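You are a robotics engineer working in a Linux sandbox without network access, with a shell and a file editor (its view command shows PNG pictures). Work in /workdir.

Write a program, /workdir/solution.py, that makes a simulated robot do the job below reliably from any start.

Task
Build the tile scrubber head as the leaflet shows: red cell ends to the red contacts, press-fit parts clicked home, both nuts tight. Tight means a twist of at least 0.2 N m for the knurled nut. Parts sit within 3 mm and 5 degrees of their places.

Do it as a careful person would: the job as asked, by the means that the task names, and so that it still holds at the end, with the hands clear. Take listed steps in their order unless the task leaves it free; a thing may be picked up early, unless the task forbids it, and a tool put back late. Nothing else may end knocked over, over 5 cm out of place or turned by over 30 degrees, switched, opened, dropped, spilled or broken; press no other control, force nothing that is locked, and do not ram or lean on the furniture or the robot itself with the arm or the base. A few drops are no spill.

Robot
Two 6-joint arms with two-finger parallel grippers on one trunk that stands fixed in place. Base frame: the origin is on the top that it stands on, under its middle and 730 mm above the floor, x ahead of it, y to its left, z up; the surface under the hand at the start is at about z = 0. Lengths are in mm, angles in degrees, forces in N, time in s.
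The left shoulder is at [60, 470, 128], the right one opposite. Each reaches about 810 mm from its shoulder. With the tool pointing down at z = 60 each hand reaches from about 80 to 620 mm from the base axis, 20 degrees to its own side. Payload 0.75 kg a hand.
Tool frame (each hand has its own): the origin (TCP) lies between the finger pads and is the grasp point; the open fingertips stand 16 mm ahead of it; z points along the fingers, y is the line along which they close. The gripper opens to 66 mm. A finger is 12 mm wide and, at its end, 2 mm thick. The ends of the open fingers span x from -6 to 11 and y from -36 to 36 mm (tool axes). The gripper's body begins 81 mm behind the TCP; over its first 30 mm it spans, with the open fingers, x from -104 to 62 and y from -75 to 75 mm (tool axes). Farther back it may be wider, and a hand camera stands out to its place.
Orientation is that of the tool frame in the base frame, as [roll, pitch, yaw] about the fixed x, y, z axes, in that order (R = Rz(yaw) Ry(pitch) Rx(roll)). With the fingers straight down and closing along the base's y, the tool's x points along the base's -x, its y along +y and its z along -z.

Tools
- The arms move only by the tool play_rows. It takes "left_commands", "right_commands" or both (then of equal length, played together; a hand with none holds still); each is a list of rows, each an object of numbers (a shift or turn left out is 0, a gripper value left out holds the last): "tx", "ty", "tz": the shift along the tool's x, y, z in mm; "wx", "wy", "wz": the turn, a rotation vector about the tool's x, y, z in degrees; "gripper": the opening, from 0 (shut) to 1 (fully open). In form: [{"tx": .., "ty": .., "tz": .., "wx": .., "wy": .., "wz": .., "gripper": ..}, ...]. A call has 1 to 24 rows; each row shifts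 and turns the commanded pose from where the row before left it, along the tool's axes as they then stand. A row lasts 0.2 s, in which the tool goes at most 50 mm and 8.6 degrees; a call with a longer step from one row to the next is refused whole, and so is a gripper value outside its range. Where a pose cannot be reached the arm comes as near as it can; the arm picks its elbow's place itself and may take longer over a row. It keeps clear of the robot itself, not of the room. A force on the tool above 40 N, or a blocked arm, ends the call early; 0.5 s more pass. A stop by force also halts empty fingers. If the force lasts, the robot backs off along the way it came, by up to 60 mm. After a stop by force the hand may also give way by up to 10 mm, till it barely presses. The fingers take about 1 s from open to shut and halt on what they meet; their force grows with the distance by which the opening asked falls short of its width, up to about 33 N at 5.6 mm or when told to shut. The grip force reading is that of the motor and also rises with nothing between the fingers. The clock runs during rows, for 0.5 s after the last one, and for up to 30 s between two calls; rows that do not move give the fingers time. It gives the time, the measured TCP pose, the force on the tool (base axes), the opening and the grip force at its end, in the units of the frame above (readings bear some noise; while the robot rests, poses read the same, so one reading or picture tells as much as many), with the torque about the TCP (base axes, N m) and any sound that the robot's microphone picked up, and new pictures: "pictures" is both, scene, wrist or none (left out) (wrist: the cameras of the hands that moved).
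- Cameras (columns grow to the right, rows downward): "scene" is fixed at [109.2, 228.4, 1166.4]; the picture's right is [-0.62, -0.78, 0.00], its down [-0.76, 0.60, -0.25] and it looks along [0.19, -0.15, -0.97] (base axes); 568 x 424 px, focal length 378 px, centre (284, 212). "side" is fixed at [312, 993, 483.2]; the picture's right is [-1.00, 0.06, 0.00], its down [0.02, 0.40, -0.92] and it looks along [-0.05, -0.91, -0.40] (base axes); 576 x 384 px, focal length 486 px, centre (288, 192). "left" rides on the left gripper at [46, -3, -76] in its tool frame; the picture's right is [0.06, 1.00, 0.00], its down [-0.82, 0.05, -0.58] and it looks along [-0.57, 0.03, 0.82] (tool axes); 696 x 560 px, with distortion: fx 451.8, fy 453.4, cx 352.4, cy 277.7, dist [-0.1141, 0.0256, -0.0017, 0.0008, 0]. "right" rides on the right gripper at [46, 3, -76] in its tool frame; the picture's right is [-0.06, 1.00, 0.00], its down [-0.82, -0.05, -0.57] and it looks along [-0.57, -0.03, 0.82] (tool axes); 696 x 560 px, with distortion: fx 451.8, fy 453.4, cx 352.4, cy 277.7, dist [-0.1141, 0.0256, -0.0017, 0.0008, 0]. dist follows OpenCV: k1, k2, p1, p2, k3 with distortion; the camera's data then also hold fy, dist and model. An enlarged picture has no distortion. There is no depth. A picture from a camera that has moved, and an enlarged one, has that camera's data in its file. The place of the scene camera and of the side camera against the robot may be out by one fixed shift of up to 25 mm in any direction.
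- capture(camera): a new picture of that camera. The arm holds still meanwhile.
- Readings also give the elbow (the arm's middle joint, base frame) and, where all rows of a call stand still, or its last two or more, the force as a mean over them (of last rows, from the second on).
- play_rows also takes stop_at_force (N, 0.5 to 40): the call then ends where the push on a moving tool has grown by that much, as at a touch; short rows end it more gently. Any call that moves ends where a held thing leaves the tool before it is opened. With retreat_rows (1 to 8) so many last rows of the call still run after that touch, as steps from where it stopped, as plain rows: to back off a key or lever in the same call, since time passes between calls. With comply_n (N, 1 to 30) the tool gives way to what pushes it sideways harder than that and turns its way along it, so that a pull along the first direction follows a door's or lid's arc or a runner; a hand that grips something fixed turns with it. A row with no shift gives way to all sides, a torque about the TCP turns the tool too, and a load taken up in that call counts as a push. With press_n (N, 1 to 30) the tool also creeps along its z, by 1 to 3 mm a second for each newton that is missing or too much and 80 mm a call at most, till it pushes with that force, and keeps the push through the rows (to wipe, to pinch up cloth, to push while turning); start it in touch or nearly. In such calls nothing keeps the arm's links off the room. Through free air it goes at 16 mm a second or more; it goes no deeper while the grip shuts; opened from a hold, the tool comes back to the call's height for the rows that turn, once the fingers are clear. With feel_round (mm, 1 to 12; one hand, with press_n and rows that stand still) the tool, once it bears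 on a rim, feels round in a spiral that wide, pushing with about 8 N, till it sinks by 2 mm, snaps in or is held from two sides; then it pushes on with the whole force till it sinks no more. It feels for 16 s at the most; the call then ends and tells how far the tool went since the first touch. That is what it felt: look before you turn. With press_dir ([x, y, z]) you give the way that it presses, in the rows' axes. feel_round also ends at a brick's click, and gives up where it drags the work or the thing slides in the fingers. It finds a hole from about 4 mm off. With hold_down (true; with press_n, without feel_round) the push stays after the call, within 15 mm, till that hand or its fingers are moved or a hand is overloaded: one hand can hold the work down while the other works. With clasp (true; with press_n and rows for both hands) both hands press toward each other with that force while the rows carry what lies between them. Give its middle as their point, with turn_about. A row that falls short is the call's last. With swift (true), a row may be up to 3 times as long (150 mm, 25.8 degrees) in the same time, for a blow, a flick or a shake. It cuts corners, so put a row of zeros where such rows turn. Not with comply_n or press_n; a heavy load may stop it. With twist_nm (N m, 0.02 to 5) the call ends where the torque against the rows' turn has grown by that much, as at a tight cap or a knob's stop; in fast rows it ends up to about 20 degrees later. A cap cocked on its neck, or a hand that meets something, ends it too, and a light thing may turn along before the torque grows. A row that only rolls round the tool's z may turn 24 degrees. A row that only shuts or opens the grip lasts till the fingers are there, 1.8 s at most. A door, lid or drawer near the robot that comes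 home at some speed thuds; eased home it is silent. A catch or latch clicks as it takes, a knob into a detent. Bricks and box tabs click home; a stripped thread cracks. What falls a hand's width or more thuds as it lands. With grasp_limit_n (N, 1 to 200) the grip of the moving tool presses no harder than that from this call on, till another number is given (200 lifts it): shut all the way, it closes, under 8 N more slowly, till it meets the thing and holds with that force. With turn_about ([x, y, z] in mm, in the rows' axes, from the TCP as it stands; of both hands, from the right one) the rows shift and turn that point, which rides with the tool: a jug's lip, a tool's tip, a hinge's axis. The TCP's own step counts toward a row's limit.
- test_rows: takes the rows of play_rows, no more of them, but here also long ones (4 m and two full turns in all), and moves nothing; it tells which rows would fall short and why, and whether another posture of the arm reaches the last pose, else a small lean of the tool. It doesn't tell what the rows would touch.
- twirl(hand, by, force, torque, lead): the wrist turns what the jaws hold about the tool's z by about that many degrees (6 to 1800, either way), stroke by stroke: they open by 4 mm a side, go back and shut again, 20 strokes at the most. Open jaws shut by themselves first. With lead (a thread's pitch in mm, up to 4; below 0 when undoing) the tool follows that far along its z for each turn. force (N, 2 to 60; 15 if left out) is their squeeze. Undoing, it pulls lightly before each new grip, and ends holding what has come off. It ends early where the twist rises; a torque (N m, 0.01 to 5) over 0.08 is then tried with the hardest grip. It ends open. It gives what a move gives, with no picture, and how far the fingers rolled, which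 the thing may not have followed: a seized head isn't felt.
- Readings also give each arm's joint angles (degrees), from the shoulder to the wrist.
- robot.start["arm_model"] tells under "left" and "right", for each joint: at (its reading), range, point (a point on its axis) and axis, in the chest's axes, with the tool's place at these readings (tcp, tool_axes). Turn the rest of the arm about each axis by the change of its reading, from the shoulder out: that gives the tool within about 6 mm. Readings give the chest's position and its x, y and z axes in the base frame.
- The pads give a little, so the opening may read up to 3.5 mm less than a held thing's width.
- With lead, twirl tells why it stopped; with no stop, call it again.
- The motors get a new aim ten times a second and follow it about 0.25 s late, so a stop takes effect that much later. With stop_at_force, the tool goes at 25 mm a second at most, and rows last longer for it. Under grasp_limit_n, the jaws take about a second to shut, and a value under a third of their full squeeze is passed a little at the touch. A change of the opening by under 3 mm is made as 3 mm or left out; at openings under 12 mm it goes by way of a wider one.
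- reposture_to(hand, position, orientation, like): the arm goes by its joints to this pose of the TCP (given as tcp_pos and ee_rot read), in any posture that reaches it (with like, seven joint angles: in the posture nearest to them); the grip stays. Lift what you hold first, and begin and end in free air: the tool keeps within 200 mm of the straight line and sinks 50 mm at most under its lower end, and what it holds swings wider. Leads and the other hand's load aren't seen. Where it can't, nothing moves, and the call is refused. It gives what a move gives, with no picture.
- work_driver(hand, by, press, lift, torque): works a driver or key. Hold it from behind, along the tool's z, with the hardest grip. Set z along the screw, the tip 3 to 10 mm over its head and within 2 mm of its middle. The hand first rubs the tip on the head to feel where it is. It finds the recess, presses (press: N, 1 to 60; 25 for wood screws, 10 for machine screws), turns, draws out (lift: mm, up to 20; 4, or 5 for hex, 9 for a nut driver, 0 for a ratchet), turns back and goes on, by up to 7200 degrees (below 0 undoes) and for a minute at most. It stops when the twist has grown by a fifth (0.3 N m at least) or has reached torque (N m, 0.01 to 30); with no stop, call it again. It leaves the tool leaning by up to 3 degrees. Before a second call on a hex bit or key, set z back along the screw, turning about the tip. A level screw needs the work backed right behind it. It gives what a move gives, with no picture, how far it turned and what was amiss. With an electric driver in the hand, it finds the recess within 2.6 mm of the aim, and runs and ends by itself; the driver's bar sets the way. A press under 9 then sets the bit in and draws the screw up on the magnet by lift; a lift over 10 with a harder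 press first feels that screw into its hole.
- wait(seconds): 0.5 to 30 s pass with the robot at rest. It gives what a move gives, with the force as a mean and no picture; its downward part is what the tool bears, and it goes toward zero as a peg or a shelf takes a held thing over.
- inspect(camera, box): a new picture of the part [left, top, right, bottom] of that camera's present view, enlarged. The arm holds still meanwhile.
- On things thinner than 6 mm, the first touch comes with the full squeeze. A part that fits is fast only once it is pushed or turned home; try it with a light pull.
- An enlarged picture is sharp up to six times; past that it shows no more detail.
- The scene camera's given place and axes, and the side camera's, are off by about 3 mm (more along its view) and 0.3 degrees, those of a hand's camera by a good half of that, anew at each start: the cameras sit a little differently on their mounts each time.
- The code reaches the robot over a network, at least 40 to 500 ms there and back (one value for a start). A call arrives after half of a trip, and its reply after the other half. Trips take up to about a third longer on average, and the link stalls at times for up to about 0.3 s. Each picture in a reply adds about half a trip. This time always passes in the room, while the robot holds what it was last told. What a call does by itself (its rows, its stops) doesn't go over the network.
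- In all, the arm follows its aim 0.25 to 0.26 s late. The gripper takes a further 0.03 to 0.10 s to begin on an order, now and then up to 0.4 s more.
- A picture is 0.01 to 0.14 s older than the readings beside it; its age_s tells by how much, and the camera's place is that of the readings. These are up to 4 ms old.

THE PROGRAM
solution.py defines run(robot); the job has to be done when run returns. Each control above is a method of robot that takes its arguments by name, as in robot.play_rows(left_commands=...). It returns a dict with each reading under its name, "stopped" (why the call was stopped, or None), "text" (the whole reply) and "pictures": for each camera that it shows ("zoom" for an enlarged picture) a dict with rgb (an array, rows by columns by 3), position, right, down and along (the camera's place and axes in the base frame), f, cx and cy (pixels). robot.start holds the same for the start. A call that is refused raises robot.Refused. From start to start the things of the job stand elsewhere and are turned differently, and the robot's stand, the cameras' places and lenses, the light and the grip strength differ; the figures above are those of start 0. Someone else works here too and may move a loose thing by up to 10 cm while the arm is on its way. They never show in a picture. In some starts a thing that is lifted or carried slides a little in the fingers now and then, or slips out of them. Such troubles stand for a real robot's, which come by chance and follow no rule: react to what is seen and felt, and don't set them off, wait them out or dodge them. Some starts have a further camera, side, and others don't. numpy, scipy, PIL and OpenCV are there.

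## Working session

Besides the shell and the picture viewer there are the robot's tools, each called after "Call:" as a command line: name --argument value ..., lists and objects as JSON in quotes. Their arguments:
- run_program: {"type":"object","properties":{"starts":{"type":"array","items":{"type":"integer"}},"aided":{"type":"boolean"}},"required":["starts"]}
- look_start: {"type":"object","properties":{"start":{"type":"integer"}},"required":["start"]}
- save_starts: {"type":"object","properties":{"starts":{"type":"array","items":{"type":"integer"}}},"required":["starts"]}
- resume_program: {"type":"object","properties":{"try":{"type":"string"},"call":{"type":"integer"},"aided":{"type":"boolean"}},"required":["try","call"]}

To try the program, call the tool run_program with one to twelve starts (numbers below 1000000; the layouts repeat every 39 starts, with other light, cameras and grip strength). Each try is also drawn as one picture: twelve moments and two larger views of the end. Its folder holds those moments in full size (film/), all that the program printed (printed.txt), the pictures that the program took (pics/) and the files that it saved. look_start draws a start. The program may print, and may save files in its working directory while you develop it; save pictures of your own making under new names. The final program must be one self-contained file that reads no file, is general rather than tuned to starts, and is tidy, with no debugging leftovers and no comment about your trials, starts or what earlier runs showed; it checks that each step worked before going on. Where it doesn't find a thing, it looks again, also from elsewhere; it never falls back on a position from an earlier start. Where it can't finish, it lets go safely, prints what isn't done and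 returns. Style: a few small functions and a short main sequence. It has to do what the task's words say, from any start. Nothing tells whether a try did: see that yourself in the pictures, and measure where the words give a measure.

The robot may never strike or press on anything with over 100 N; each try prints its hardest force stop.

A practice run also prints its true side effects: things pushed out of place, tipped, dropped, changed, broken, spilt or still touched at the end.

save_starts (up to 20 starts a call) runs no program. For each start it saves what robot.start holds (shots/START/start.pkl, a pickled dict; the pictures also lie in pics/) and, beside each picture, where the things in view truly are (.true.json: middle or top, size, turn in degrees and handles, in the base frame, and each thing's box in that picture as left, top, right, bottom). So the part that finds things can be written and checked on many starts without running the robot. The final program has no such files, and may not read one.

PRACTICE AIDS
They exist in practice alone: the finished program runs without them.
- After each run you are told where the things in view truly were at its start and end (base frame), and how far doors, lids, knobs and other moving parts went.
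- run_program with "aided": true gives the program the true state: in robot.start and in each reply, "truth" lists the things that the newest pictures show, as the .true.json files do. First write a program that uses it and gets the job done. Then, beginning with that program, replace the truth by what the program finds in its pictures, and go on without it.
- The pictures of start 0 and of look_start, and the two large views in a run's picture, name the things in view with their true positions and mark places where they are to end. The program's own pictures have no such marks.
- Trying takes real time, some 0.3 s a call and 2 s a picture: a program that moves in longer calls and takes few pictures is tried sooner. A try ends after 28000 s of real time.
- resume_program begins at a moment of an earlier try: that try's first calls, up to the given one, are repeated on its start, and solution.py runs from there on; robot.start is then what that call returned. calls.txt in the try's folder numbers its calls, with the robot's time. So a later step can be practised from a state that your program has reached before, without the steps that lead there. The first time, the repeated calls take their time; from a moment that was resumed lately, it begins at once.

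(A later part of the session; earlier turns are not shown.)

```bash
cd /workdir; cat src/a_geom.py src/b_shape.py src/c_view.py | head -520
```

```text
"""Builds the tile scrubber head with two soft arms, guided by model fits in the camera pictures."""
import collections
import functools
import itertools
import math

import cv2
import numpy as np
from scipy.optimize import linear_sum_assignment
from scipy.spatial import ConvexHull, cKDTree
from scipy.spatial.transform import Rotation

# ---------------------------------------------------------------- poses and arm kinematics

UP = np.array([0.0, 0.0, 1.0])
SIDE = {"left": -1, "right": 1}
UPPER_ARM, ELBOW_OFFSET, FOREARM, WRIST_TO_TCP = 300.0, 60.0, 300.0, 200.0


def turn(vector):
    """Rotation matrix of a rotation vector in degrees."""
    return cv2.Rodrigues(np.radians(np.asarray(vector, float)))[0]


def turn_of(rotation):
    """Rotation vector, in degrees, of a rotation matrix."""
    return Rotation.from_matrix(rotation[:3, :3]).as_rotvec(degrees=True)


def rx(angle):
    return turn([angle, 0, 0])


def ry(angle):
    return turn([0, angle, 0])


def rz(angle):
    return turn([0, 0, angle])


def frame(position=(0, 0, 0), rotation=np.eye(3)):
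    pose = np.eye(4)
    pose[:3, :3], pose[:3, 3] = rotation, position
    return pose


def inv(pose):
    return frame(-pose[:3, :3].T @ pose[:3, 3], pose[:3, :3].T)


def apply(pose, points):
    return np.asarray(points, float) @ pose[:3, :3].T + pose[:3, 3]


def shifted(pose, shift):
    return frame(pose[:3, 3] + shift, pose[:3, :3])


def nudged(pose, step):
    """The pose after a shift and a turn about its own origin, both along the outer axes."""
    return frame(pose[:3, 3] + step[:3], turn(step[3:]) @ pose[:3, :3])


def gap(pose, goal):
    """The step that `nudged` needs to bring pose to goal."""
    return np.r_[goal[:3, 3] - pose[:3, 3], turn_of(goal[:3, :3] @ pose[:3, :3].T)]


def norm(vector):
    return np.linalg.norm(vector, axis=-1)


def unit(vector):
    return vector / np.maximum(norm(vector), 1e-9)[..., None]


def tilt_of(pose):
    return math.degrees(math.acos(np.clip(pose[2, 2], -1, 1)))


def shoulder(hand):
    return np.array([60.0, -470.0 * SIDE[hand], 128.0])


def forward(hand, joints):
    """Tool pose, and a point and the direction of each joint's axis."""
    side, rotation, point = SIDE[hand], np.eye(3), shoulder(hand)
    spin, bend = np.array([0.0, 0.0, side]), np.array([0.0, 1.0, 0.0])
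    links = [(spin, (0, 0, 0)), (bend, (ELBOW_OFFSET, 0, UPPER_ARM)), (bend, (0, 0, FOREARM)),
             (spin, (0, 0, 0)), (bend, (0, 0, 0)), (spin, (0, 0, WRIST_TO_TCP))]
    points, axes = [], []
    for angle, (axis, link) in zip(joints, links):
        points.append(point)
        axes.append(rotation @ axis)
        rotation = rotation @ turn(axis * angle)
        point = point + rotation @ link
    return frame(point, rotation), np.array(points), np.array(axes)


def jacobian(hand, joints, point):
    """Shift (mm) and turn (degrees) of a point that rides with the tool, for one degree of each joint."""
    _, points, axes = forward(hand, joints)
    return np.vstack([np.radians(np.cross(axes, point - points)).T, axes.T])


def inverse(hand, poses):
    """Joint angles for tool poses, with the elbow up and the wrist bent down; out of reach, the arm is nearly stretched."""
    side = SIDE[hand]
    x, y, z = np.moveaxis(poses[..., :3, 3] - WRIST_TO_TCP * poses[..., :3, 2] - shoulder(hand), -1, 0)
    upper, crank = math.hypot(UPPER_ARM, ELBOW_OFFSET), math.atan2(ELBOW_OFFSET, UPPER_ARM)
    cosine = (x * x + y * y + z * z - upper ** 2 - FOREARM ** 2) / (2 * upper * FOREARM)
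    bend, heading = np.arccos(np.clip(cosine, -0.99, 0.99)), np.arctan2(y, x)
    lean = np.arctan2(np.hypot(x, y), z) - np.arctan2(FOREARM * np.sin(bend), upper + FOREARM * np.cos(bend)) - crank
    pitch = lean + bend + crank
    across = np.stack([-np.sin(heading), np.cos(heading), 0 * heading], -1)
    along = np.stack([np.cos(heading) * np.sin(pitch), np.sin(heading) * np.sin(pitch), np.cos(pitch)], -1)
    wrist = np.stack([np.cross(across, along), across, along], -2) @ poses[..., :3, :3]
    return np.degrees(np.stack([
        side * heading, lean, bend + crank, side * np.arctan2(wrist[..., 1, 2], wrist[..., 0, 2]),
        np.arccos(np.clip(wrist[..., 2, 2], -1, 1)), side * np.arctan2(wrist[..., 2, 1], -wrist[..., 2, 0])], -1))
# ---------------------------------------------------------------- shapes

class Shape:
    """Edges to look for in pictures, and the convex solids that hide them."""

    def __init__(self, spacing=1.5):
        self.spacing = spacing
        self.edges = np.zeros((0, 13))  # point, tangent, two face normals, weight
        self.cones, self.solids = [], []

    def line(self, start, end, normals=(0,) * 6, weight=1.0):
        start, end = np.asarray(start, float), np.asarray(end, float)
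        count = max(1, round(norm(end - start) / self.spacing))
        points = start + (np.arange(count)[:, None] + 0.5) / count * (end - start)
        rest = np.tile(np.r_[unit(end - start), normals, weight], (count, 1))
        self.edges = np.vstack([self.edges, np.c_[points, rest]])
        return self

    def outline(self, corners, z, weight=1.0):
        for start, end in zip(corners, np.roll(corners, -1, axis=0)):
            self.line([*start, z], [*end, z], weight=weight)
        return self

    def ring(self, radius, z, at=(0, 0), weight=1.0):
        count = max(12, round(2 * math.pi * radius / self.spacing))
        points, tangents = circle(radius, z, at, count), np.cross(UP, circle(1, 0, (0, 0), count))
        self.edges = np.vstack([self.edges, np.c_[points, tangents, np.zeros((count, 6)), np.full(count, weight)]])
        return self

    def solid(self, corners):
        self.solids.append(np.asarray(corners, float))
        return self

    def turned(self, profile, at=(0, 0)):
        """A round body; profile lists (radius, z, weight of the ring there) from the bottom up."""
        for radius, z, weight in profile:
            if weight:
                self.ring(radius, z, at, weight)
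        for (r0, z0, _), (r1, z1, _) in zip(profile, profile[1:]):
            if z1 > z0:
                self.solid(np.vstack([circle(r0, z0, at, 16), circle(r1, z1, at, 16)]))
            if z1 > z0 + 1.8:
                self.cones.append((*at, r0, z0, r1, z1))
        return self

    def block(self, size, z0, z1, at=(0, 0), foot=1.0):
        corners = rectangle(size, at)
        self.outline(corners, z1)
        if foot:
            self.outline(corners, z0, foot)
        for corner in corners:
            self.line([*corner, z0], [*corner, z1])
        return self.solid([[*corner, z] for corner in corners for z in (z0, z1)])

    def hoop(self, inner, outer, z0, z1):
        """The solids of a round wall."""
        for angle in range(0, 360, 30):
            self.solid([rz(angle + more) @ [r, 0, z] for more in (0, 30) for r in (inner * 1.035, outer) for z in (z0, z1)])
        return self

    def gear(self, teeth, root, tip, z0, z1, land=0.15, base=0.36):
        """A toothed disc; land and base are a tooth's half widths at tip and root, in pitches."""
        angles = (np.arange(teeth)[:, None] + [-base, -land, land, base]).ravel() * 2 * math.pi / teeth
        corners = np.c_[np.cos(angles), np.sin(angles)] * np.tile([root, tip, tip, root], teeth)[:, None]
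        for start, end in zip(corners, np.roll(corners, -1, axis=0)):
            outward = unit(np.cross([*(end - start), 0], UP))
            for z, cap in ((z0, -UP), (z1, UP)):
                self.line([*start, z], [*end, z], np.r_[outward, cap], 0.5)
        for corner in corners[1::4] + corners[2::4]:
            self.line([*corner / 2, z0 + 1], [*corner / 2, z1 - 1], np.r_[unit(corner), 0, unit(corner), 0], 0.1)
        middle = 0.7 * root + 0.3 * tip
        return self.solid(np.vstack([circle(middle, z0, (0, 0), 16), circle(middle, z1, (0, 0), 16)]))

    def planes(self):
        """The faces of all solids, and the index at which each solid's faces start."""
        faces = [np.unique(ConvexHull(solid).equations.round(4), axis=0) for solid in self.solids]
        return np.vstack(faces).astype(np.float32), np.cumsum([0] + [len(f) for f in faces[:-1]])

    def depth_of(self, points):
        """How deep each point lies in the solids; negative outside."""
        planes, starts = self.planes
        return -np.maximum.reduceat(points @ planes[:, :3].T + planes[:, 3], starts, axis=-1).min(axis=-1)

    def hides(self, eye, points, margin=-0.3):
        """Which points lie behind the solids, grown by margin, as seen from eye."""
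        planes, starts = self.planes
        at_eye = planes[:, :3] @ eye.astype(np.float32) + planes[:, 3] - margin
        slope = (points - eye).astype(np.float32) @ planes[:, :3].T
        slope[slope == 0] = 1e-6
        crossing = -at_eye / slope
        enter = np.maximum.reduceat(np.where(slope < 0, crossing, 0), starts, axis=1)
        leave = np.minimum.reduceat(np.where(slope > 0, crossing, 1), starts, axis=1)
        return (enter < np.minimum(leave, 1)).any(axis=1)

    def candidates(self, eye):
        """Points, tangents and weights of all edges and of the round bodies' outlines from eye."""
        found = [self.edges[:, [0, 1, 2, 3, 4, 5, 12]]]
        for x, y, r0, z0, r1, z1 in self.cones:
            off = eye[:2] - (x, y)
            radius_at_eye = r0 + (r1 - r0) * (eye[2] - z0) / (z1 - z0)
            spread = math.acos(np.clip(radius_at_eye / max(norm(off), 1e-6), -1, 1))
            count = max(1, round((z1 - z0) / self.spacing))
            for angle in math.atan2(off[1], off[0]) + np.array([spread, -spread]):
                start, end = (np.array([x + r * math.cos(angle), y + r * math.sin(angle), z]) for r, z in ((r0, z0), (r1, z1)))
                points = start + (np.arange(count)[:, None] + 0.5) / count * (end - start)
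                found.append(np.c_[points, np.tile(np.r_[unit(end - start), 0.3 < spread < 2.8], (count, 1))])
        found = np.vstack(found)
        sight = eye - self.edges[:, :3]
        facing = np.maximum((sight * self.edges[:, 6:9]).sum(1), (sight * self.edges[:, 9:12]).sum(1))
        found[:len(facing), 6] *= facing >= 0
        return found


class Group:
    """Several placed shapes that are fitted as one."""

    def __init__(self, pieces):
        self.pieces, self.spacing = pieces, 2.5
        self.solids = [apply(pose, solid) for shape, pose in pieces for solid in shape.solids]

    def hides(self, eye, points, margin=-0.3):
        hidden = np.zeros(len(points), bool)
        for shape, pose in self.pieces:
            back = inv(pose)
            hidden[~hidden] = shape.hides(apply(back, eye), apply(back, points[~hidden]), margin)
        return hidden

    def candidates(self, eye):
        found = [(shape.candidates(apply(inv(pose), eye)), pose) for shape, pose in self.pieces]
        return np.vstack([np.c_[apply(pose, e[:, :3]), e[:, 3:6] @ pose[:3, :3].T, e[:, 6]] for e, pose in found])


def circle(radius, z, at, count):
    angles = np.arange(count) * 2 * math.pi / count
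    return np.c_[at[0] + radius * np.cos(angles), at[1] + radius * np.sin(angles), np.full(count, float(z))]


def rectangle(size, at=(0, 0)):
    return np.array([[-1, -1], [1, -1], [1, 1], [-1, 1]]) * np.asarray(size) / 2 + at
# ---------------------------------------------------------------- pictures and model fits

TONES = np.array([[0.33, 0.33, 0.33], [1.3, -1.3, 0.0], [0.55, 0.55, -1.1]], np.float32)
PALETTE = {  # lightness, redness and yellowness, against the board's
    "board": [(0, 0, 0), (-0.6, 0.02, 0.05), (-0.3, 0.2, 0.05)],
    "table": [(0.1, -0.1, -0.21), (-0.25, -0.09, -0.18), (-0.7, -0.07, -0.14)],
    "grey": [(0.1, -0.24, -0.42), (-0.1, -0.24, -0.42)],
    "dark": [(-0.35, -0.22, -0.39), (-0.7, -0.22, -0.39), (-1.2, -0.17, -0.3)],
    "white": [(0.15, -0.18, -0.3), (0.45, -0.19, -0.31), (0.5, -0.23, -0.4)],
    "yellow": [(0, 0.05, 0.55), (-0.1, 0.03, 1.0), (-0.7, 0.08, 0.55), (0.4, -0.05, 0.45)],
    "orange": [(-0.2, 0.54, 0.74), (-0.5, 0.62, 1.1), (0.1, 0.38, 0.4)],
    "red": [(-0.42, 1.09, 0.24), (0, 0.6, -0.05)],
    "green": [(-0.45, -1.1, -0.24), (-0.1, -0.8, -0.25)],
    "blue": [(-0.1, -0.65, -1.05), (0.3, -0.4, -0.75)],
    "teal": [(-0.2, -1.03, -0.76), (-0.8, -0.85, -0.6)],
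}
TONE_STEP, TONE_CELLS = np.array([0.08, 0.025, 0.025], np.float32), np.array([41, 121, 121])


@functools.cache
def colour_table():
    """The index of the nearest palette colour for each cell of tones."""
    names = np.array([index for index, tones in enumerate(PALETTE.values()) for _ in tones], np.uint8)
    cells = (np.moveaxis(np.indices(TONE_CELLS), 0, -1) - TONE_CELLS // 2) * TONE_STEP
    weights = [0.3, 1, 1]
    return names[cKDTree(np.vstack(list(PALETTE.values())) * weights).query(cells * weights)[1]]


class View:
    """One picture with its camera's pose, the board's tone in that camera, and what stands in the way."""

    def __init__(self, picture, pose=None, screens=(), board=None):
        self.rgb, self.screens, self.board = picture["rgb"], list(screens), board
        self.pose = camera_pose(picture) if pose is None else pose
        self.focal = np.array([picture["f"], picture.get("fy", picture["f"])])
        self.centre = np.array([picture["cx"], picture["cy"]]) - 0.5
        self.distortion = np.array(picture.get("dist", np.zeros(5)), float)
        self.size = np.array(self.rgb.shape[1::-1])
        self.tones = np.log(cv2.GaussianBlur(self.rgb.astype(np.float32), (0, 0), 0.9) + 14) @ TONES.T
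        self.slopes = [cv2.Sobel(self.tones, cv2.CV_32F, x, 1 - x, scale=1 / 8) for x in (1, 0)]
        self.grain = float(np.median(norm(self.slopes[0][::4, ::4])))
        self._blurred = {}

    def move(self, correction):
        """Moves the camera, and the screens that ride with it."""
        self.pose = correction @ self.pose
        self.screens = [(shape, correction @ pose, margin) for shape, pose, margin in self.screens]

    def blurred(self, stride):
        """The slopes, spread so far that a search with this stride misses no edge."""
        if stride not in self._blurred:
            sigma = 0.5 * stride
            self._blurred[stride] = [cv2.GaussianBlur(s, (0, 0), sigma) * math.sqrt(1 + sigma) for s in self.slopes]
        return self._blurred[stride]

    def tone_at(self, points):
        """The commonest warm tone at these points."""
        x, y = self.pixels(points[self.shows(points)]).astype(int).T
        tones = self.tones[y, x]
        kin = (norm((tones[:, None] - tones)[..., 1:]) < 0.05) & (tones[:, 2] > 0.15)
        return np.median(tones[kin[kin.sum(axis=1).argmax()]], axis=0)

    def colours(self):
        """Each pixel's index in the palette."""
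        cells = np.clip((self.tones - self.board) / TONE_STEP + TONE_CELLS / 2, 0, TONE_CELLS - 1).astype(np.int16)
        return colour_table()[cells[..., 0], cells[..., 1], cells[..., 2]]

    def sharp(self):
        """Which pixels lie on a clear edge."""
        return np.hypot(*(norm(slope) for slope in self.slopes)) > 0.02 + 3 * self.grain

    def likeness(self, colours):
        """1 where the picture has one of these colours, -1 where not, 0 where the view is blocked or a shiny part may mirror."""
        like = np.array([1 if name in colours else 0 if name == "table" and "shiny" in colours else -1 for name in PALETTE], np.int8)
        like = like[self.colours]
        for shape, pose, _ in self.screens:
            self.paint(like, shape, pose, 0)
        return like

    def paint(self, canvas, shape, pose, value):
        for solid in shape.solids:
            fill(canvas, self.pixels(apply(pose, solid)), value)

    def pixels(self, points):
        local = apply(inv(self.pose), points)
        flat = local[..., :2] / np.maximum(local[..., 2:], 5.0)
        x, y = flat[..., 0], flat[..., 1]
        k1, k2, p1, p2, _ = self.distortion
        square = np.minimum(x * x + y * y, 2.0)
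        skew = np.stack([2 * p1 * x * y + p2 * (square + 2 * x * x), p1 * (square + 2 * y * y) + 2 * p2 * x * y], -1)
        return (flat * (1 + k1 * square + k2 * square ** 2)[..., None] + skew) * self.focal + self.centre

    def on_plane(self, pixels, z):
        """Where the rays through these pixels meet the level plane at height z."""
        flat = cv2.undistortPoints(((np.reshape(pixels, (-1, 1, 2)) - self.centre) / self.focal), np.eye(3), self.distortion)
        rays = np.c_[flat[:, 0], np.ones(len(flat))] @ self.pose[:3, :3].T
        return self.pose[:3, 3] + rays * ((z - self.pose[2, 3]) / np.minimum(rays[:, 2], -0.05))[:, None]

    def scale_at(self, point):
        """Pixels for one millimetre at this point."""
        return self.focal[0] / max((point - self.pose[:3, 3]) @ self.pose[:3, 2], 20.0)

    def shows(self, points, border=4):
        pixels = self.pixels(points)
        inside = ((pixels > border) & (pixels < self.size - 1 - border)).all(axis=1)
        for shape, pose, margin in self.screens:
            back = inv(pose)
            inside[inside] = ~shape.hides(apply(back, self.pose[:3, 3]), apply(back, points[inside]), margin)
        return inside

    def visible_edges(self, shape, pose):
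        """Indices, and point, tangent and weight, of the shape's edge samples that the camera sees."""
        eye = apply(inv(pose), self.pose[:3, 3])
        edges = shape.candidates(eye)
        endwise = np.abs((unit(eye - edges[:, :3]) * edges[:, 3:6]).sum(1)) > 0.94
        index = np.flatnonzero((edges[:, 6] > 0) & ~endwise)
        index = index[self.shows(apply(pose, edges[index, :3]))]
        index = index[~shape.hides(eye, edges[index, :3])]
        return index, edges[index]

    def trace(self, edges, pose):
        """World points, pixels and picture normals of edge samples."""
        points = apply(pose, edges[:, :3])
        pixels = self.pixels(points)
        along = unit(self.pixels(points + 0.2 * edges[:, 3:6] @ pose[:3, :3].T) - pixels)
        return points, pixels, along[:, ::-1] * [1, -1]

    def strength(self, pixels, normals, slopes=None):
        """From 0 to 1, how clear an edge with these normals lies at these pixels (samples x offsets)."""
        grid = pixels.astype(np.float32)
        gx, gy = (cv2.remap(s, grid, None, cv2.INTER_LINEAR) for s in slopes or self.slopes)
        nx, ny = normals[:, 0, None, None].astype(np.float32), normals[:, 1, None, None].astype(np.float32)
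        across, along = norm(gx * nx + gy * ny), norm(gx * ny - gy * nx)
        clear = np.maximum(across - 0.9 * along - 0.5 * self.grain, 0)
        return clear / (clear + 0.02 + self.grain)

    def match(self, pixels, normals, reach):
        """Offset along each normal to the best edge within reach, and that edge's strength."""
        offsets = np.arange(-math.ceil(reach) - 1, math.ceil(reach) + 1.1, 0.5 if reach < 6 else 1.0)
        profile = self.strength(pixels[:, None] + offsets[:, None] * normals[:, None], normals)
        before, middle, after = profile[:, :-2], profile[:, 1:-1], profile[:, 2:]
        peaks = middle * ((middle >= before) & (middle > after))
        best = np.argmax(peaks * np.exp(-0.5 * (offsets[1:-1] / (0.6 * reach)) ** 2), axis=1)
        before, middle, after, peak = (a[np.arange(len(best)), best] for a in (before, middle, after, peaks))
        vertex = np.clip(0.5 * (before - after) / np.minimum(before - 2 * middle + after, -1e-6), -0.5, 0.5)
        return offsets[1:-1][best] + vertex * (offsets[1] - offsets[0]), peak

    def pull(self, points, normals, pivot):
        """How far each edge sample moves along its normal for each unit of a `nudged` step about pivot."""
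        pixels = self.pixels(points)
        shift = np.stack([((self.pixels(points + 0.1 * axis) - pixels) * normals).sum(1) * 10 for axis in np.eye(3)], 1)
        return np.c_[shift, np.radians(np.cross(points - pivot, shift))]


def fill(canvas, pixels, value):
    cv2.fillConvexPoly(canvas, cv2.convexHull((pixels * 8).astype(np.int32)), value, shift=3)


def camera_pose(picture):
    axes = np.column_stack([picture["right"], picture["down"], picture["along"]])
    return frame(picture["position"], Rotation.from_matrix(axes).as_matrix())


class Fit:
    """A shape's pose in a picture, the share and the length (mm) of its edges that agree, and their information matrix."""

    def __init__(self, pose, score=0.0, evidence=-1e3, information=np.zeros((6, 6))):
        self.pose, self.score, self.evidence, self.information = pose, score, evidence, information


def refine(view, shape, pose, prior, stiffness, reaches=(8, 5, 3, 2, 2)):
    """Pulls a pose onto the picture's edges; stiffness is the information matrix of the prior pose."""
    for reach in reaches:
        _, edges = view.visible_edges(shape, pose)
        if len(edges) < 12:
            return Fit(pose)
        points, pixels, normals = view.trace(edges, pose)
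        offsets, strength = view.match(pixels, normals, reach)
        pull, step, off = view.pull(points, normals, pose[:3, 3]), np.zeros(6), gap(prior, pose)
        for width in (0.6 * reach, 0.4 * reach, 0.3 * reach):
            weight = edges[:, 6] * strength / (1 + ((offsets - pull @ step) / width) ** 2) ** 2
            information = (pull.T * weight) @ pull / max(1.0, 0.15 * reach ** 2)
            drive = (pull.T * weight) @ offsets / max(1.0, 0.15 * reach ** 2)
            step = np.linalg.solve(information + stiffness, drive - stiffness @ off)
        pose = nudged(pose, step)
    agreement = strength * np.exp(-0.5 * ((offsets - pull @ step) / 1.2) ** 2)
    cell = max(2.0, shape.spacing * view.scale_at(pose[:3, 3]))
    _, index, crowd = np.unique((pixels // cell) @ [1, 4096], return_inverse=True, return_counts=True)
    evidence = ((agreement - 0.25) / crowd[index]).sum() * cell / view.scale_at(pose[:3, 3])
    return Fit(pose, float(np.average(agreement, weights=edges[:, 6])), evidence, information)


def firmness(shift, angle):
    """Information matrix for these standard deviations, in mm and degrees."""
    return np.diag(1 / np.r_[np.broadcast_to(shift, 3), np.broadcast_to(angle, 3)].astype(float) ** 2)


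def best_shifts(view, shape, pose, reach, stride, count=1):
    """Scores and pixel shifts of the best places for the shape's edges within reach pixels."""
    _, edges = view.visible_edges(shape, pose)
    if len(edges) < 12:
        return []
    edges = edges[::max(1, len(edges) // 150)]
    _, pixels, normals = view.trace(edges, pose)
    steps = np.arange(-(reach // stride), reach // stride + 1) * stride
    shifts = np.stack(np.meshgrid(steps, steps), -1).reshape(-1, 2)
    scores = edges[:, 6] @ view.strength(pixels[:, None] + shifts, normals, view.blurred(stride)) / edges[:, 6].sum()
    table = scores.reshape(len(steps), -1).astype(np.float32)
    peaks = np.flatnonzero(table == cv2.dilate(table, np.ones((3, 3))))
    return [(scores[i], shifts[i]) for i in peaks[np.argsort(-scores[peaks])][:count]]
```

```bash
cd /workdir; cat src/d_parts.py src/e_find.py
```

```text
# ---------------------------------------------------------------- the parts, in the housing's frame
# The world's origin is the middle of the housing's underside, on the board's top.

TABLE, DECK = -17.0, 27.5
RIM, BOSS = DECK + 31.45, DECK + 15.1
IDLER_PINS, DRIVE_PINS, STUDS = [(0, 18), (0, -18)], [(0, 60), (0, -60)], [(-56, 0), (56, 0)]
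CRADLES, WELL, FUSE_SOCKET, MODULE_SOCKET = [(-43, 55), (-43, -55)], (26.9, 18), (44, 78.05), (44, -55)


def box(*spans):
    return list(itertools.product(*spans))


def housing_shape():
    shape, inside = Shape(2.5), rectangle((137.8, 231.9))
    shape.outline(inside, RIM).outline(inside, DECK).ring(14.1, DECK, WELL)
    shape.solid(box((-69, 69), (-116, 116), (0, DECK))).solid(np.vstack([circle(13, x, (29.5, 0), 12)[:, ::-1] for x in (73, 107.5)]))
    for k in (-1, 1):
        shape.line([k * 72.8, -110, RIM], [k * 72.8, 110, RIM]).line([-64, k * 119.8, RIM], [64, k * 119.8, RIM])
        shape.solid(box((k * 68.9, k * 72.8), (-119.8, 119.8), (0, RIM)))
        shape.solid(box((-72.8, 72.8), (k * 115.95, k * 119.8), (0, RIM)))
    for at in IDLER_PINS + DRIVE_PINS:
        shape.turned([(6.26, DECK, 1), (6.26, BOSS, 1), (2.88, BOSS, 1), (2.88, BOSS + 11.8, 0), (1.84, BOSS + 13, 1)], at)
    for at in STUDS:
        shape.turned([(6.95, DECK, 1), (6.95, RIM + 0.4, 1), (3.1, RIM + 0.4, 1), (3.1, RIM + 16.1, 0), (2, RIM + 17.3, 1)], at)
    for x, y in CRADLES:
        shape.block((10.55, 50.9), DECK, DECK + 2.4, (x, y), foot=0)
        for k in (-1, 1):
            shape.block((15.6, 3.75), DECK, DECK + 16.6, (x, y + k * 35.2))
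            for across in (-10.9, 10.9):
                shape.block((2.7, 5.5), DECK, DECK + 12.95, (x + across, y + k * 24))
    for at, outer, inner in ((FUSE_SOCKET, (17.75, 23.7), (10.4, 16.75)), (MODULE_SOCKET, (25.7, 37.7), (18.45, 30.8))):
        shape.block(outer, DECK, DECK + 9.25, at).outline(rectangle(inner, at), DECK + 9.25)
    return shape


def plug_shape(body, foot):
    sole = rectangle(np.subtract(foot, 3.6))
    shape = Shape(1.0).block(body, 10, 26).block(foot, 1.8, 9.99).outline(sole, 0, 0.5)
    return shape.solid(np.vstack([np.c_[sole, np.zeros(4)], np.c_[rectangle(foot), np.full(4, 1.8)]]))


def gear_shapes(teeth, root, tip, z0, z1, hub, bore=0.0, mouth=0.0):
    """The shape with its teeth, and a rough one without them."""
    middle = (root + tip) / 2
    shapes = Shape(1.0).gear(teeth, root, tip, z0, z1), Shape(1.5).turned([(middle, z0, 1), (middle, z1, 1)])
    for shape in shapes:
        shape.turned(hub)
        if bore:
            shape.ring(bore, max(z1, hub[-1][1]) + 0.01).ring(mouth, -0.01)
    return shapes


def ring_shape():
    shape = Shape(2.5).ring(54.4, 0).ring(54.4, 8.5, weight=0.5).ring(20.55, 8.51).ring(20.55, 0)
    shape.ring(31.9, 29, weight=0.4).ring(53.9, 29, weight=0.4)
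    return shape.hoop(20.55, 54.4, 0, 8.5).hoop(32.2, 53.6, 8.5, 28.8)


def plate_shape():
    shape = Shape(2.5).block((146, 240), 0, 3, foot=0.3).block((26, 6), 3, 23, foot=0.7)
    for at in DRIVE_PINS:
        shape.turned([(11.9, 3, 0.5), (11.9, 5, 1)], at).ring(6.86, 5.01, at)
    for at in STUDS:
        shape.ring(4.1, 3.01, at)
    return shape


def attitudes(most_tilt, step, spins):
    """Rotations that cover all directions of an axis up to a tilt, with these spins about the axis."""
    found = []
    for tilt in np.arange(0, most_tilt + 1, step):
        count = max(1, round(360 / step * math.sin(math.radians(tilt))))
        found += [rz(360 * k / count) @ ry(tilt) @ rz(spin) for k in range(count) for spin in spins]
    return np.array(found)


# A stretch, from low to high along the z of its pose in the part, that fingers can hold from both sides of its y.
Handle = collections.namedtuple("Handle", "width low high cost pose", defaults=(0, np.eye(4)))
CROSSWISE, ENDWISE = frame(rotation=rz(90)), frame(13 * UP, rx(90) @ ry(90))


class Kind:
    """A sort of part. Its rests are the (tilt, spin) in which it can lie on a flat top, the likeliest first."""

    def __init__(self, name, shapes, colours, handles, rests, teeth=0, boxy=False):
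        self.name, self.colours, self.handles, self.teeth, self.boxy = name, colours, handles, teeth, boxy
        self.shape, self.rough = shapes if teeth else (shapes, shapes)
        points = np.vstack([self.shape.edges[:, :3], *self.shape.solids])
        self.corners = points[ConvexHull(points, qhull_options="C-0.05").vertices]
        self.middle = np.array([0, 0, points[:, 2].max() / 2])
        self.radius = norm(points - self.middle).max()
        self.skin = np.vstack([self.corners, self.rough.edges[::2, :3]])
        self.spins = np.array([frame(rotation=rz(spin)) for spin in range(0, 360, 180 if boxy else 15)])
        self.rests = [ry(tilt) @ rz(spin) for tilt, spin in rests]
        self.attitudes = attitudes(135 if rests[0] == LIES else 180 if len(rests) > 1 else 45, 22.5 if boxy else 15, np.arange(8) * 22.5 if boxy else [0])

    def headings(self, rest, step):
        """All the ways, step degrees apart, in which the part can point while it lies in this rest."""
        span = 360 if abs(rest[2, 2]) < 0.99 else 180 if self.boxy else 1
        return np.array([rz(yaw) @ rest for yaw in np.arange(0, span, step)])


STANDS, LIES, HEADS = (0, 0), (90, 0), (180, 0)
HOUSING = housing_shape()
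FUSE = Kind("fuse", plug_shape((20, 14), (15.9, 9.6)), ["yellow"],
            [Handle(14, 10, 26), Handle(20, 10, 26, 0.8, CROSSWISE), Handle(26, -6, 6, 2, ENDWISE)], [STANDS, (90, 90), LIES, HEADS], boxy=True)
MODULE = Kind("control module", plug_shape((34, 22), (29.8, 17.7)), ["green"],
              [Handle(22, 10, 26), Handle(34, 10, 26, 0.8, CROSSWISE), Handle(26, -6, 6, 2, ENDWISE)], [STANDS, (90, 90), LIES, HEADS], boxy=True)
MOTOR = Kind("motor", Shape(1.0).turned([(11.9, 0, 0.5), (14, 2, 0.5), (14, 31.1, 1), (13.7, 31.1, 0), (13.7, 32.9, 0.5),
                                         (13.4, 33.9, 0.5), (2, 33.9, 0.5), (2, 45, 1)]),
             ["dark", "grey", "white", "shiny"], [Handle(28, 2, 32)], [STANDS, LIES])
CELL = Kind("cell", Shape(1.0).turned([(8, 0, 0.5), (8.9, 1, 0.5), (8.9, 52.7, 1), (8.9, 64, 0.5), (8, 65, 0.5)]),
            ["blue", "red"], [Handle(17.8, 26, 39)], [LIES])
IDLER = Kind("idler gear", gear_shapes(24, 17.1, 19.2, 0, 6.5, [(7.9, 6.5, 0.5), (7.9, 14, 1)], 3.24, 4.2), ["white"],
             [Handle(15.8, 6.5, 14), Handle(35, 0, 6.5, 0.8)], [STANDS, LIES, HEADS], teeth=24)
PINION = Kind("pinion", gear_shapes(12, 8.32, 10, 0, 7.85, [(6.46, 7.85, 0.5), (6.46, 15.6, 1)], 2.2, 3), ["yellow"],
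              [Handle(12.9, 7.85, 15.6), Handle(17, 0, 7.85, 0.8)], [STANDS, LIES, HEADS], teeth=12)
DRIVE = Kind("drive gear", gear_shapes(32, 22.93, 25, 0, 6.2, [(6, 6.2, 0.5), (6, 46.8, 0.7), (4.14, 49.2, 0.7)]), ["orange"],
             [Handle(12, 6.2, 46.8)], [STANDS, (114, 0)], teeth=32)
PLATE = Kind("sole plate", plate_shape(), ["grey"], [Handle(6, 3, 23)], [STANDS], boxy=True)
BUSHES = Shape().turned([(14, 0, 0), (14, 6, 0)], DRIVE_PINS[0]).turned([(14, 0, 0), (14, 6, 0)], DRIVE_PINS[1])
BUSHES.solid(box((-15, 15), (-5, 5), (0, 24)))
NUT = Kind("knurled nut", gear_shapes(20, 12.57, 13.35, 4.1, 14, [(7.6, 0, 1), (7.6, 4.1, 0.5)], 3.4, 4.24), ["yellow"],
           [Handle(25.8, 4.1, 14)], [STANDS, LIES, HEADS], teeth=20)
DISC = Kind("driving disc", Shape(2.5).turned([(54.3, 0, 0.5), (54.3, 3, 1), (19.4, 3, 0.7), (19.4, 16, 1)]).ring(6.66, 16.01),
            ["dark"], [Handle(38.8, 3, 16)], [STANDS])
RING = Kind("brush ring", ring_shape(), ["white", "yellow", "grey"], [Handle(22, 8.5, 29, 0, frame((0, y, 0))) for y in (-42.9, 42.9)], [STANDS])
LOCK = Kind("brush lock", Shape(1.5).turned([(26, 0, 1), (26, 1.8, 1), (10.5, 1.8, 0.5), (10.5, 14.2, 0.5), (9.25, 16, 0.5)]),
            ["red"], [Handle(21, 1.8, 14.2)], [STANDS, HEADS])

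Seat = collections.namedtuple("Seat", "kind pose depth clicks")  # the part's pose there, how far it slides in, whether it is a press fit


def seats_of(kind, places, z, entry, clicks=False, rotation=np.eye(3)):
    return [Seat(kind, frame((*place, z), rotation), entry - z, clicks) for place in places]


def leaflet_steps(red_ends):
    """All seats in the leaflet's order; red_ends tells for each cell holder on which side (y) its red contact is."""
    cells = [Seat(CELL, frame((x, y - 32.5 * end, DECK + 11.3), rx(-90 * end)), 14.2, True) for (x, y), end in zip(CRADLES, red_ends)]
    return [*seats_of(FUSE, [FUSE_SOCKET], DECK, DECK + 9.25, True, rz(90)),
            *seats_of(MODULE, [MODULE_SOCKET], DECK, DECK + 9.25, True, rz(90)),
            *seats_of(MOTOR, [WELL], DECK - 20, DECK, True),
            *cells,
            *seats_of(IDLER, IDLER_PINS, BOSS, BOSS + 13),
            *seats_of(PINION, [WELL], BOSS, DECK + 25, True),
            *seats_of(DRIVE, DRIVE_PINS, BOSS, BOSS + 13),
            *seats_of(PLATE, [(0, 0)], RIM + 0.4, BOSS + 50),
            *seats_of(NUT, STUDS, RIM + 3.4, RIM + 17.3),
            *seats_of(DISC, DRIVE_PINS, RIM + 5.4, BOSS + 50, True),
            *seats_of(RING, DRIVE_PINS, RIM + 8.4, RIM + 21.4, True),
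            *seats_of(LOCK, DRIVE_PINS, RIM + 21.4, BOSS + 50, True)]
# ---------------------------------------------------------------- heights, and finding parts

class Terrain:
    """The height of everything over the table, on a grid of millimetres."""
    CORNER, CELLS = np.array([-520, -700]), np.array([880, 1400])

    def __init__(self, pieces, under=None):
        self.heights = np.full(self.CELLS, TABLE, np.float32) if under is None else under.heights.copy()
        for shape, pose in pieces:
            planes, starts = shape.planes
            for solid, faces in zip(shape.solids, np.split(planes, starts[1:])):
                normals = faces[:, :3] @ pose[:3, :3].T
                self.raise_to(apply(pose, solid), normals, faces[:, 3] - normals @ pose[:3, 3])

    def raise_to(self, corners, normals, offsets):
        low, high = self.cells(corners.min(axis=0)), self.cells(corners.max(axis=0)) + 1
        x, y = np.ogrid[low[0]:high[0], low[1]:high[1]]
        top, bottom = np.full(high - low, np.inf), np.full(high - low, -np.inf)
        for (a, b, c), offset in zip(normals, offsets):
            z = -(a * (x + self.CORNER[0]) + b * (y + self.CORNER[1]) + offset) / (c if abs(c) > 1e-4 else 1e-4)
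            top, bottom = (np.minimum(top, z), bottom) if c > -1e-4 else (top, np.maximum(bottom, z))
        patch = self.heights[low[0]:high[0], low[1]:high[1]]
        np.maximum(patch, top, out=patch, where=top >= bottom, casting="unsafe")

    def cells(self, points):
        return np.clip(points[..., :2] - self.CORNER + 0.5, 0, self.CELLS - 1).astype(np.int32)

    def grown(self, margin):
        wider = Terrain([], self)
        wider.heights = cv2.dilate(self.heights, cv2.getStructuringElement(cv2.MORPH_ELLIPSE, (2 * margin + 1,) * 2))
        return wider

    def clearance(self, points):
        """The least height over the terrain in each set of points."""
        cells = self.cells(points)
        return (points[..., 2] - self.heights[cells[..., 0], cells[..., 1]]).min(axis=-1)

    def levels(self, point, radius):
        """The heights that are common round a point, the commonest first."""
        cells = self.cells(point + np.vstack([circle(radius * share, 0, (0, 0), 12) for share in (0.3, 0.7, 1.0)]))
        return [level for level, count in collections.Counter(self.heights[tuple(cells.T)].round()).most_common(3) if count > 1]


def grounded(view, kind, poses, terrain=None, level=0.0):
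    """The poses, slid along the line of sight till the part touches the terrain, or else the level."""
    poses = poses.copy()
    corners = kind.corners @ poses[:, :3, :3].swapaxes(1, 2)
    sight = poses[:, :3, 3] + poses[:, :3, :3] @ kind.middle - view.pose[:3, 3]
    for _ in range(2):
        points = corners + poses[:, None, :3, 3]
        height = np.clip(terrain.clearance(points) if terrain else points[..., 2].min(axis=1) - level, -40, 40)
        poses[:, :3, 3] -= sight * (height / np.minimum(sight[:, 2], -0.3 * norm(sight)))[:, None]
    return poses


def support(kind, pose, terrain):
    """The height of the terrain under a part's core."""
    middle = apply(pose, kind.middle)
    return -float(terrain.clearance((middle + 0.7 * (apply(pose, kind.skin) - middle)) * (1, 1, 0)))


def posed(kind, middle, rotations):
    poses = np.tile(np.eye(4), (len(rotations), 1, 1))
    poses[:, :3, :3], poses[:, :3, 3] = rotations, middle - rotations @ kind.middle
    return poses


def cover(view, kind, like, poses, reach):
    """Shifts each pose by up to reach (mm) to where its outline best covers the part's colours; gives covers and poses."""
    middle = apply(poses[0], kind.middle)
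    scale, inner = view.scale_at(middle), 24
    outer = inner + math.ceil(16 * reach / kind.radius)
    half = round(outer / 16 * kind.radius * scale)
    zoom, centre = outer / half, view.pixels(middle).round()
    crop = cv2.warpAffine(like.view(np.uint8), np.c_[np.eye(2), half - centre], (2 * half, 2 * half), flags=cv2.INTER_NEAREST)
    patch = cv2.resize(crop.view(np.int8).astype(np.float32), (2 * outer, 2 * outer), interpolation=cv2.INTER_AREA)
    outlines = [(view.pixels(solid @ poses[:, :3, :3].swapaxes(1, 2) + poses[:, None, :3, 3]) - centre + 0.5) * zoom + inner - 0.5
                for solid in kind.rough.solids]
    covers, poses = np.zeros(len(poses)), poses.copy()
    for index, pose in enumerate(poses):
        template = np.zeros((2 * inner, 2 * inner), np.float32)
        for outline in outlines:
            fill(template, outline[index], 1)
        _, best, _, place = cv2.minMaxLoc(cv2.matchTemplate(patch, template, cv2.TM_CCORR))
        covers[index] = best / (math.pi * 16 ** 2)
        pose[:3, 3] += view.pose[:3, :2] @ (np.array(place) + inner - outer) / zoom / scale
    return covers, poses


def polish(view, kind, pose, stiffness):
    """The fit of a part's full shape, teeth and all, from a pose that is nearly right."""
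    reaches = np.maximum(view.scale_at(pose[:3, 3]) * np.array([1.2, 0.8, 0.6, 0.5, 0.4]), 2)
    starts = [pose @ frame(rotation=rz(90 * k / kind.teeth)) for k in range(4)] if kind.teeth else [pose]
    best = max((refine(view, kind.shape, start, start, stiffness, reaches[:2]) for start in starts), key=lambda fit: fit.evidence)
    return refine(view, kind.shape, best.pose, best.pose, stiffness, reaches[2:])


def search(view, kind, like, poses, reach, stiffness, tries=10):
    """The best fit of a part near one of these poses; its merit joins the edges' and the colours' evidence."""
    def rated(fits):
        covers, _ = cover(view, kind, like, np.array([fit.pose for fit in fits]), 1.0)
        for fit, share in zip(fits, covers):
            fit.merit = fit.evidence / (2 * math.pi * kind.radius) + share
        return sorted(fits, key=lambda fit: -fit.merit)

    covers, poses = cover(view, kind, like, poses, reach)
    size = min(kind.radius, 30) * view.scale_at(poses[0, :3, 3])
    reaches = np.maximum(size * np.array([0.16, 0.11, 0.08]), 2.5)
    rough = rated([refine(view, kind.rough, pose, pose, stiffness, reaches) for pose in poses[np.argsort(-covers)[:tries]]])
    unlike = [fit for fit in rough if fit.pose[:3, 2] @ rough[0].pose[:3, 2] < 0.8 or kind.boxy and fit is not rough[0]]
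    return rated([polish(view, kind, fit.pose, stiffness) for fit in rough[:1] + unlike[:2]])[0]


def seeds(view, kind, like, scale):
    """Pixels where the part's colours gather in a sharp spot of its size, the clearest first."""
    step = max(1, int(kind.radius * scale / 6))
    own, sharp = (cv2.resize(layer.view(np.uint8) * 255, None, fx=1 / step, fy=1 / step, interpolation=cv2.INTER_AREA) / np.float32(255)
                  for layer in (like > 0, view.sharp))
    sigma = 0.45 * kind.radius * scale / step
    spots = cv2.GaussianBlur(own, (0, 0), sigma) - cv2.GaussianBlur(own, (0, 0), 2.2 * sigma)
    y, x = np.nonzero((spots == cv2.dilate(spots, np.ones((5, 5)))) & (spots > 0.08))
    clearness = spots * np.minimum(cv2.GaussianBlur(sharp, (0, 0), 1.5 * sigma) * kind.radius * scale, 3)
    return (np.c_[x, y][np.argsort(-clearness[y, x])] + 0.5) * step - 0.5


def recognise(view, kind, like, point, terrain):
    """The best fit of a loose part at a point: in one of its rests, unless it clearly leans."""
    def fit_of(rotations, tilt, tries, handicap, **ground):
        poses = grounded(view, kind, posed(kind, point, rotations), **ground)
        fit = search(view, kind, like, poses, 0.5 * kind.radius, firmness((6, 6, 3), (tilt, tilt, 10)), tries)
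        fit.merit -= handicap + 0.25 * ("level" in ground and abs(support(kind, fit.pose, terrain) - ground["level"]) > 2)
        return fit

    levels = terrain.levels(point, kind.radius + 6)
    fits = [fit_of(kind.headings(rest, min(15, 600 / kind.radius)), 0.4, 3, 0.05 * (index > 0), level=level)
            for index, rest in enumerate(kind.rests) for level in levels]
    if kind.radius < 100:
        fits.append(fit_of(kind.attitudes, 10, 8, 0.08 if len(levels) > 1 else 0.25, terrain=terrain))
    return max(fits, key=lambda fit: fit.merit)


def locate(view, kind, terrain, wanted, around, known=(), most=3):
    """Fits of a loose part at those spots of its colours for which wanted(point) holds, the best first."""
    like, fits = view.likeness(kind.colours), []
    for shape, pose in known:
        view.paint(like, shape, pose, -1)
    spots = seeds(view, kind, like, view.scale_at(around))
    for point in filter(wanted, view.on_plane(spots, around[2]) if len(spots) else []):
        explained = any(fit.merit > 0.5 and norm(apply(fit.pose, kind.middle) - point) < 1.1 * kind.radius for fit in fits)
        if len(fits) < most and not explained:
            fits.append(recognise(view, kind, like, point, terrain))
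    return sorted(fits, key=lambda fit: -fit.merit)


def resting(kind, pose, terrain):
    """The pose as it is if the part lies flat in one of its rests, or None if it leans."""
    up, middle = pose[2, :3], apply(pose, kind.middle)
    for rest in kind.rests:
        across = rest[2, :2] * np.sign(rest[2, :2] @ up[:2]) if kind.boxy else unit(up[:2]) * norm(rest[2, :2])
        own = np.r_[across, rest[2, 2]]
        if own @ up > math.cos(math.radians(1.5 + 60 / kind.radius)):
            flat = posed(kind, middle, (turn(np.degrees(np.cross(pose[:3, :3] @ own, UP))) @ pose[:3, :3])[None])[0]
            drop = support(kind, flat, terrain) - apply(flat, kind.corners)[:, 2].min()
            return shifted(flat, drop * UP) if abs(drop) < 7 else None
```

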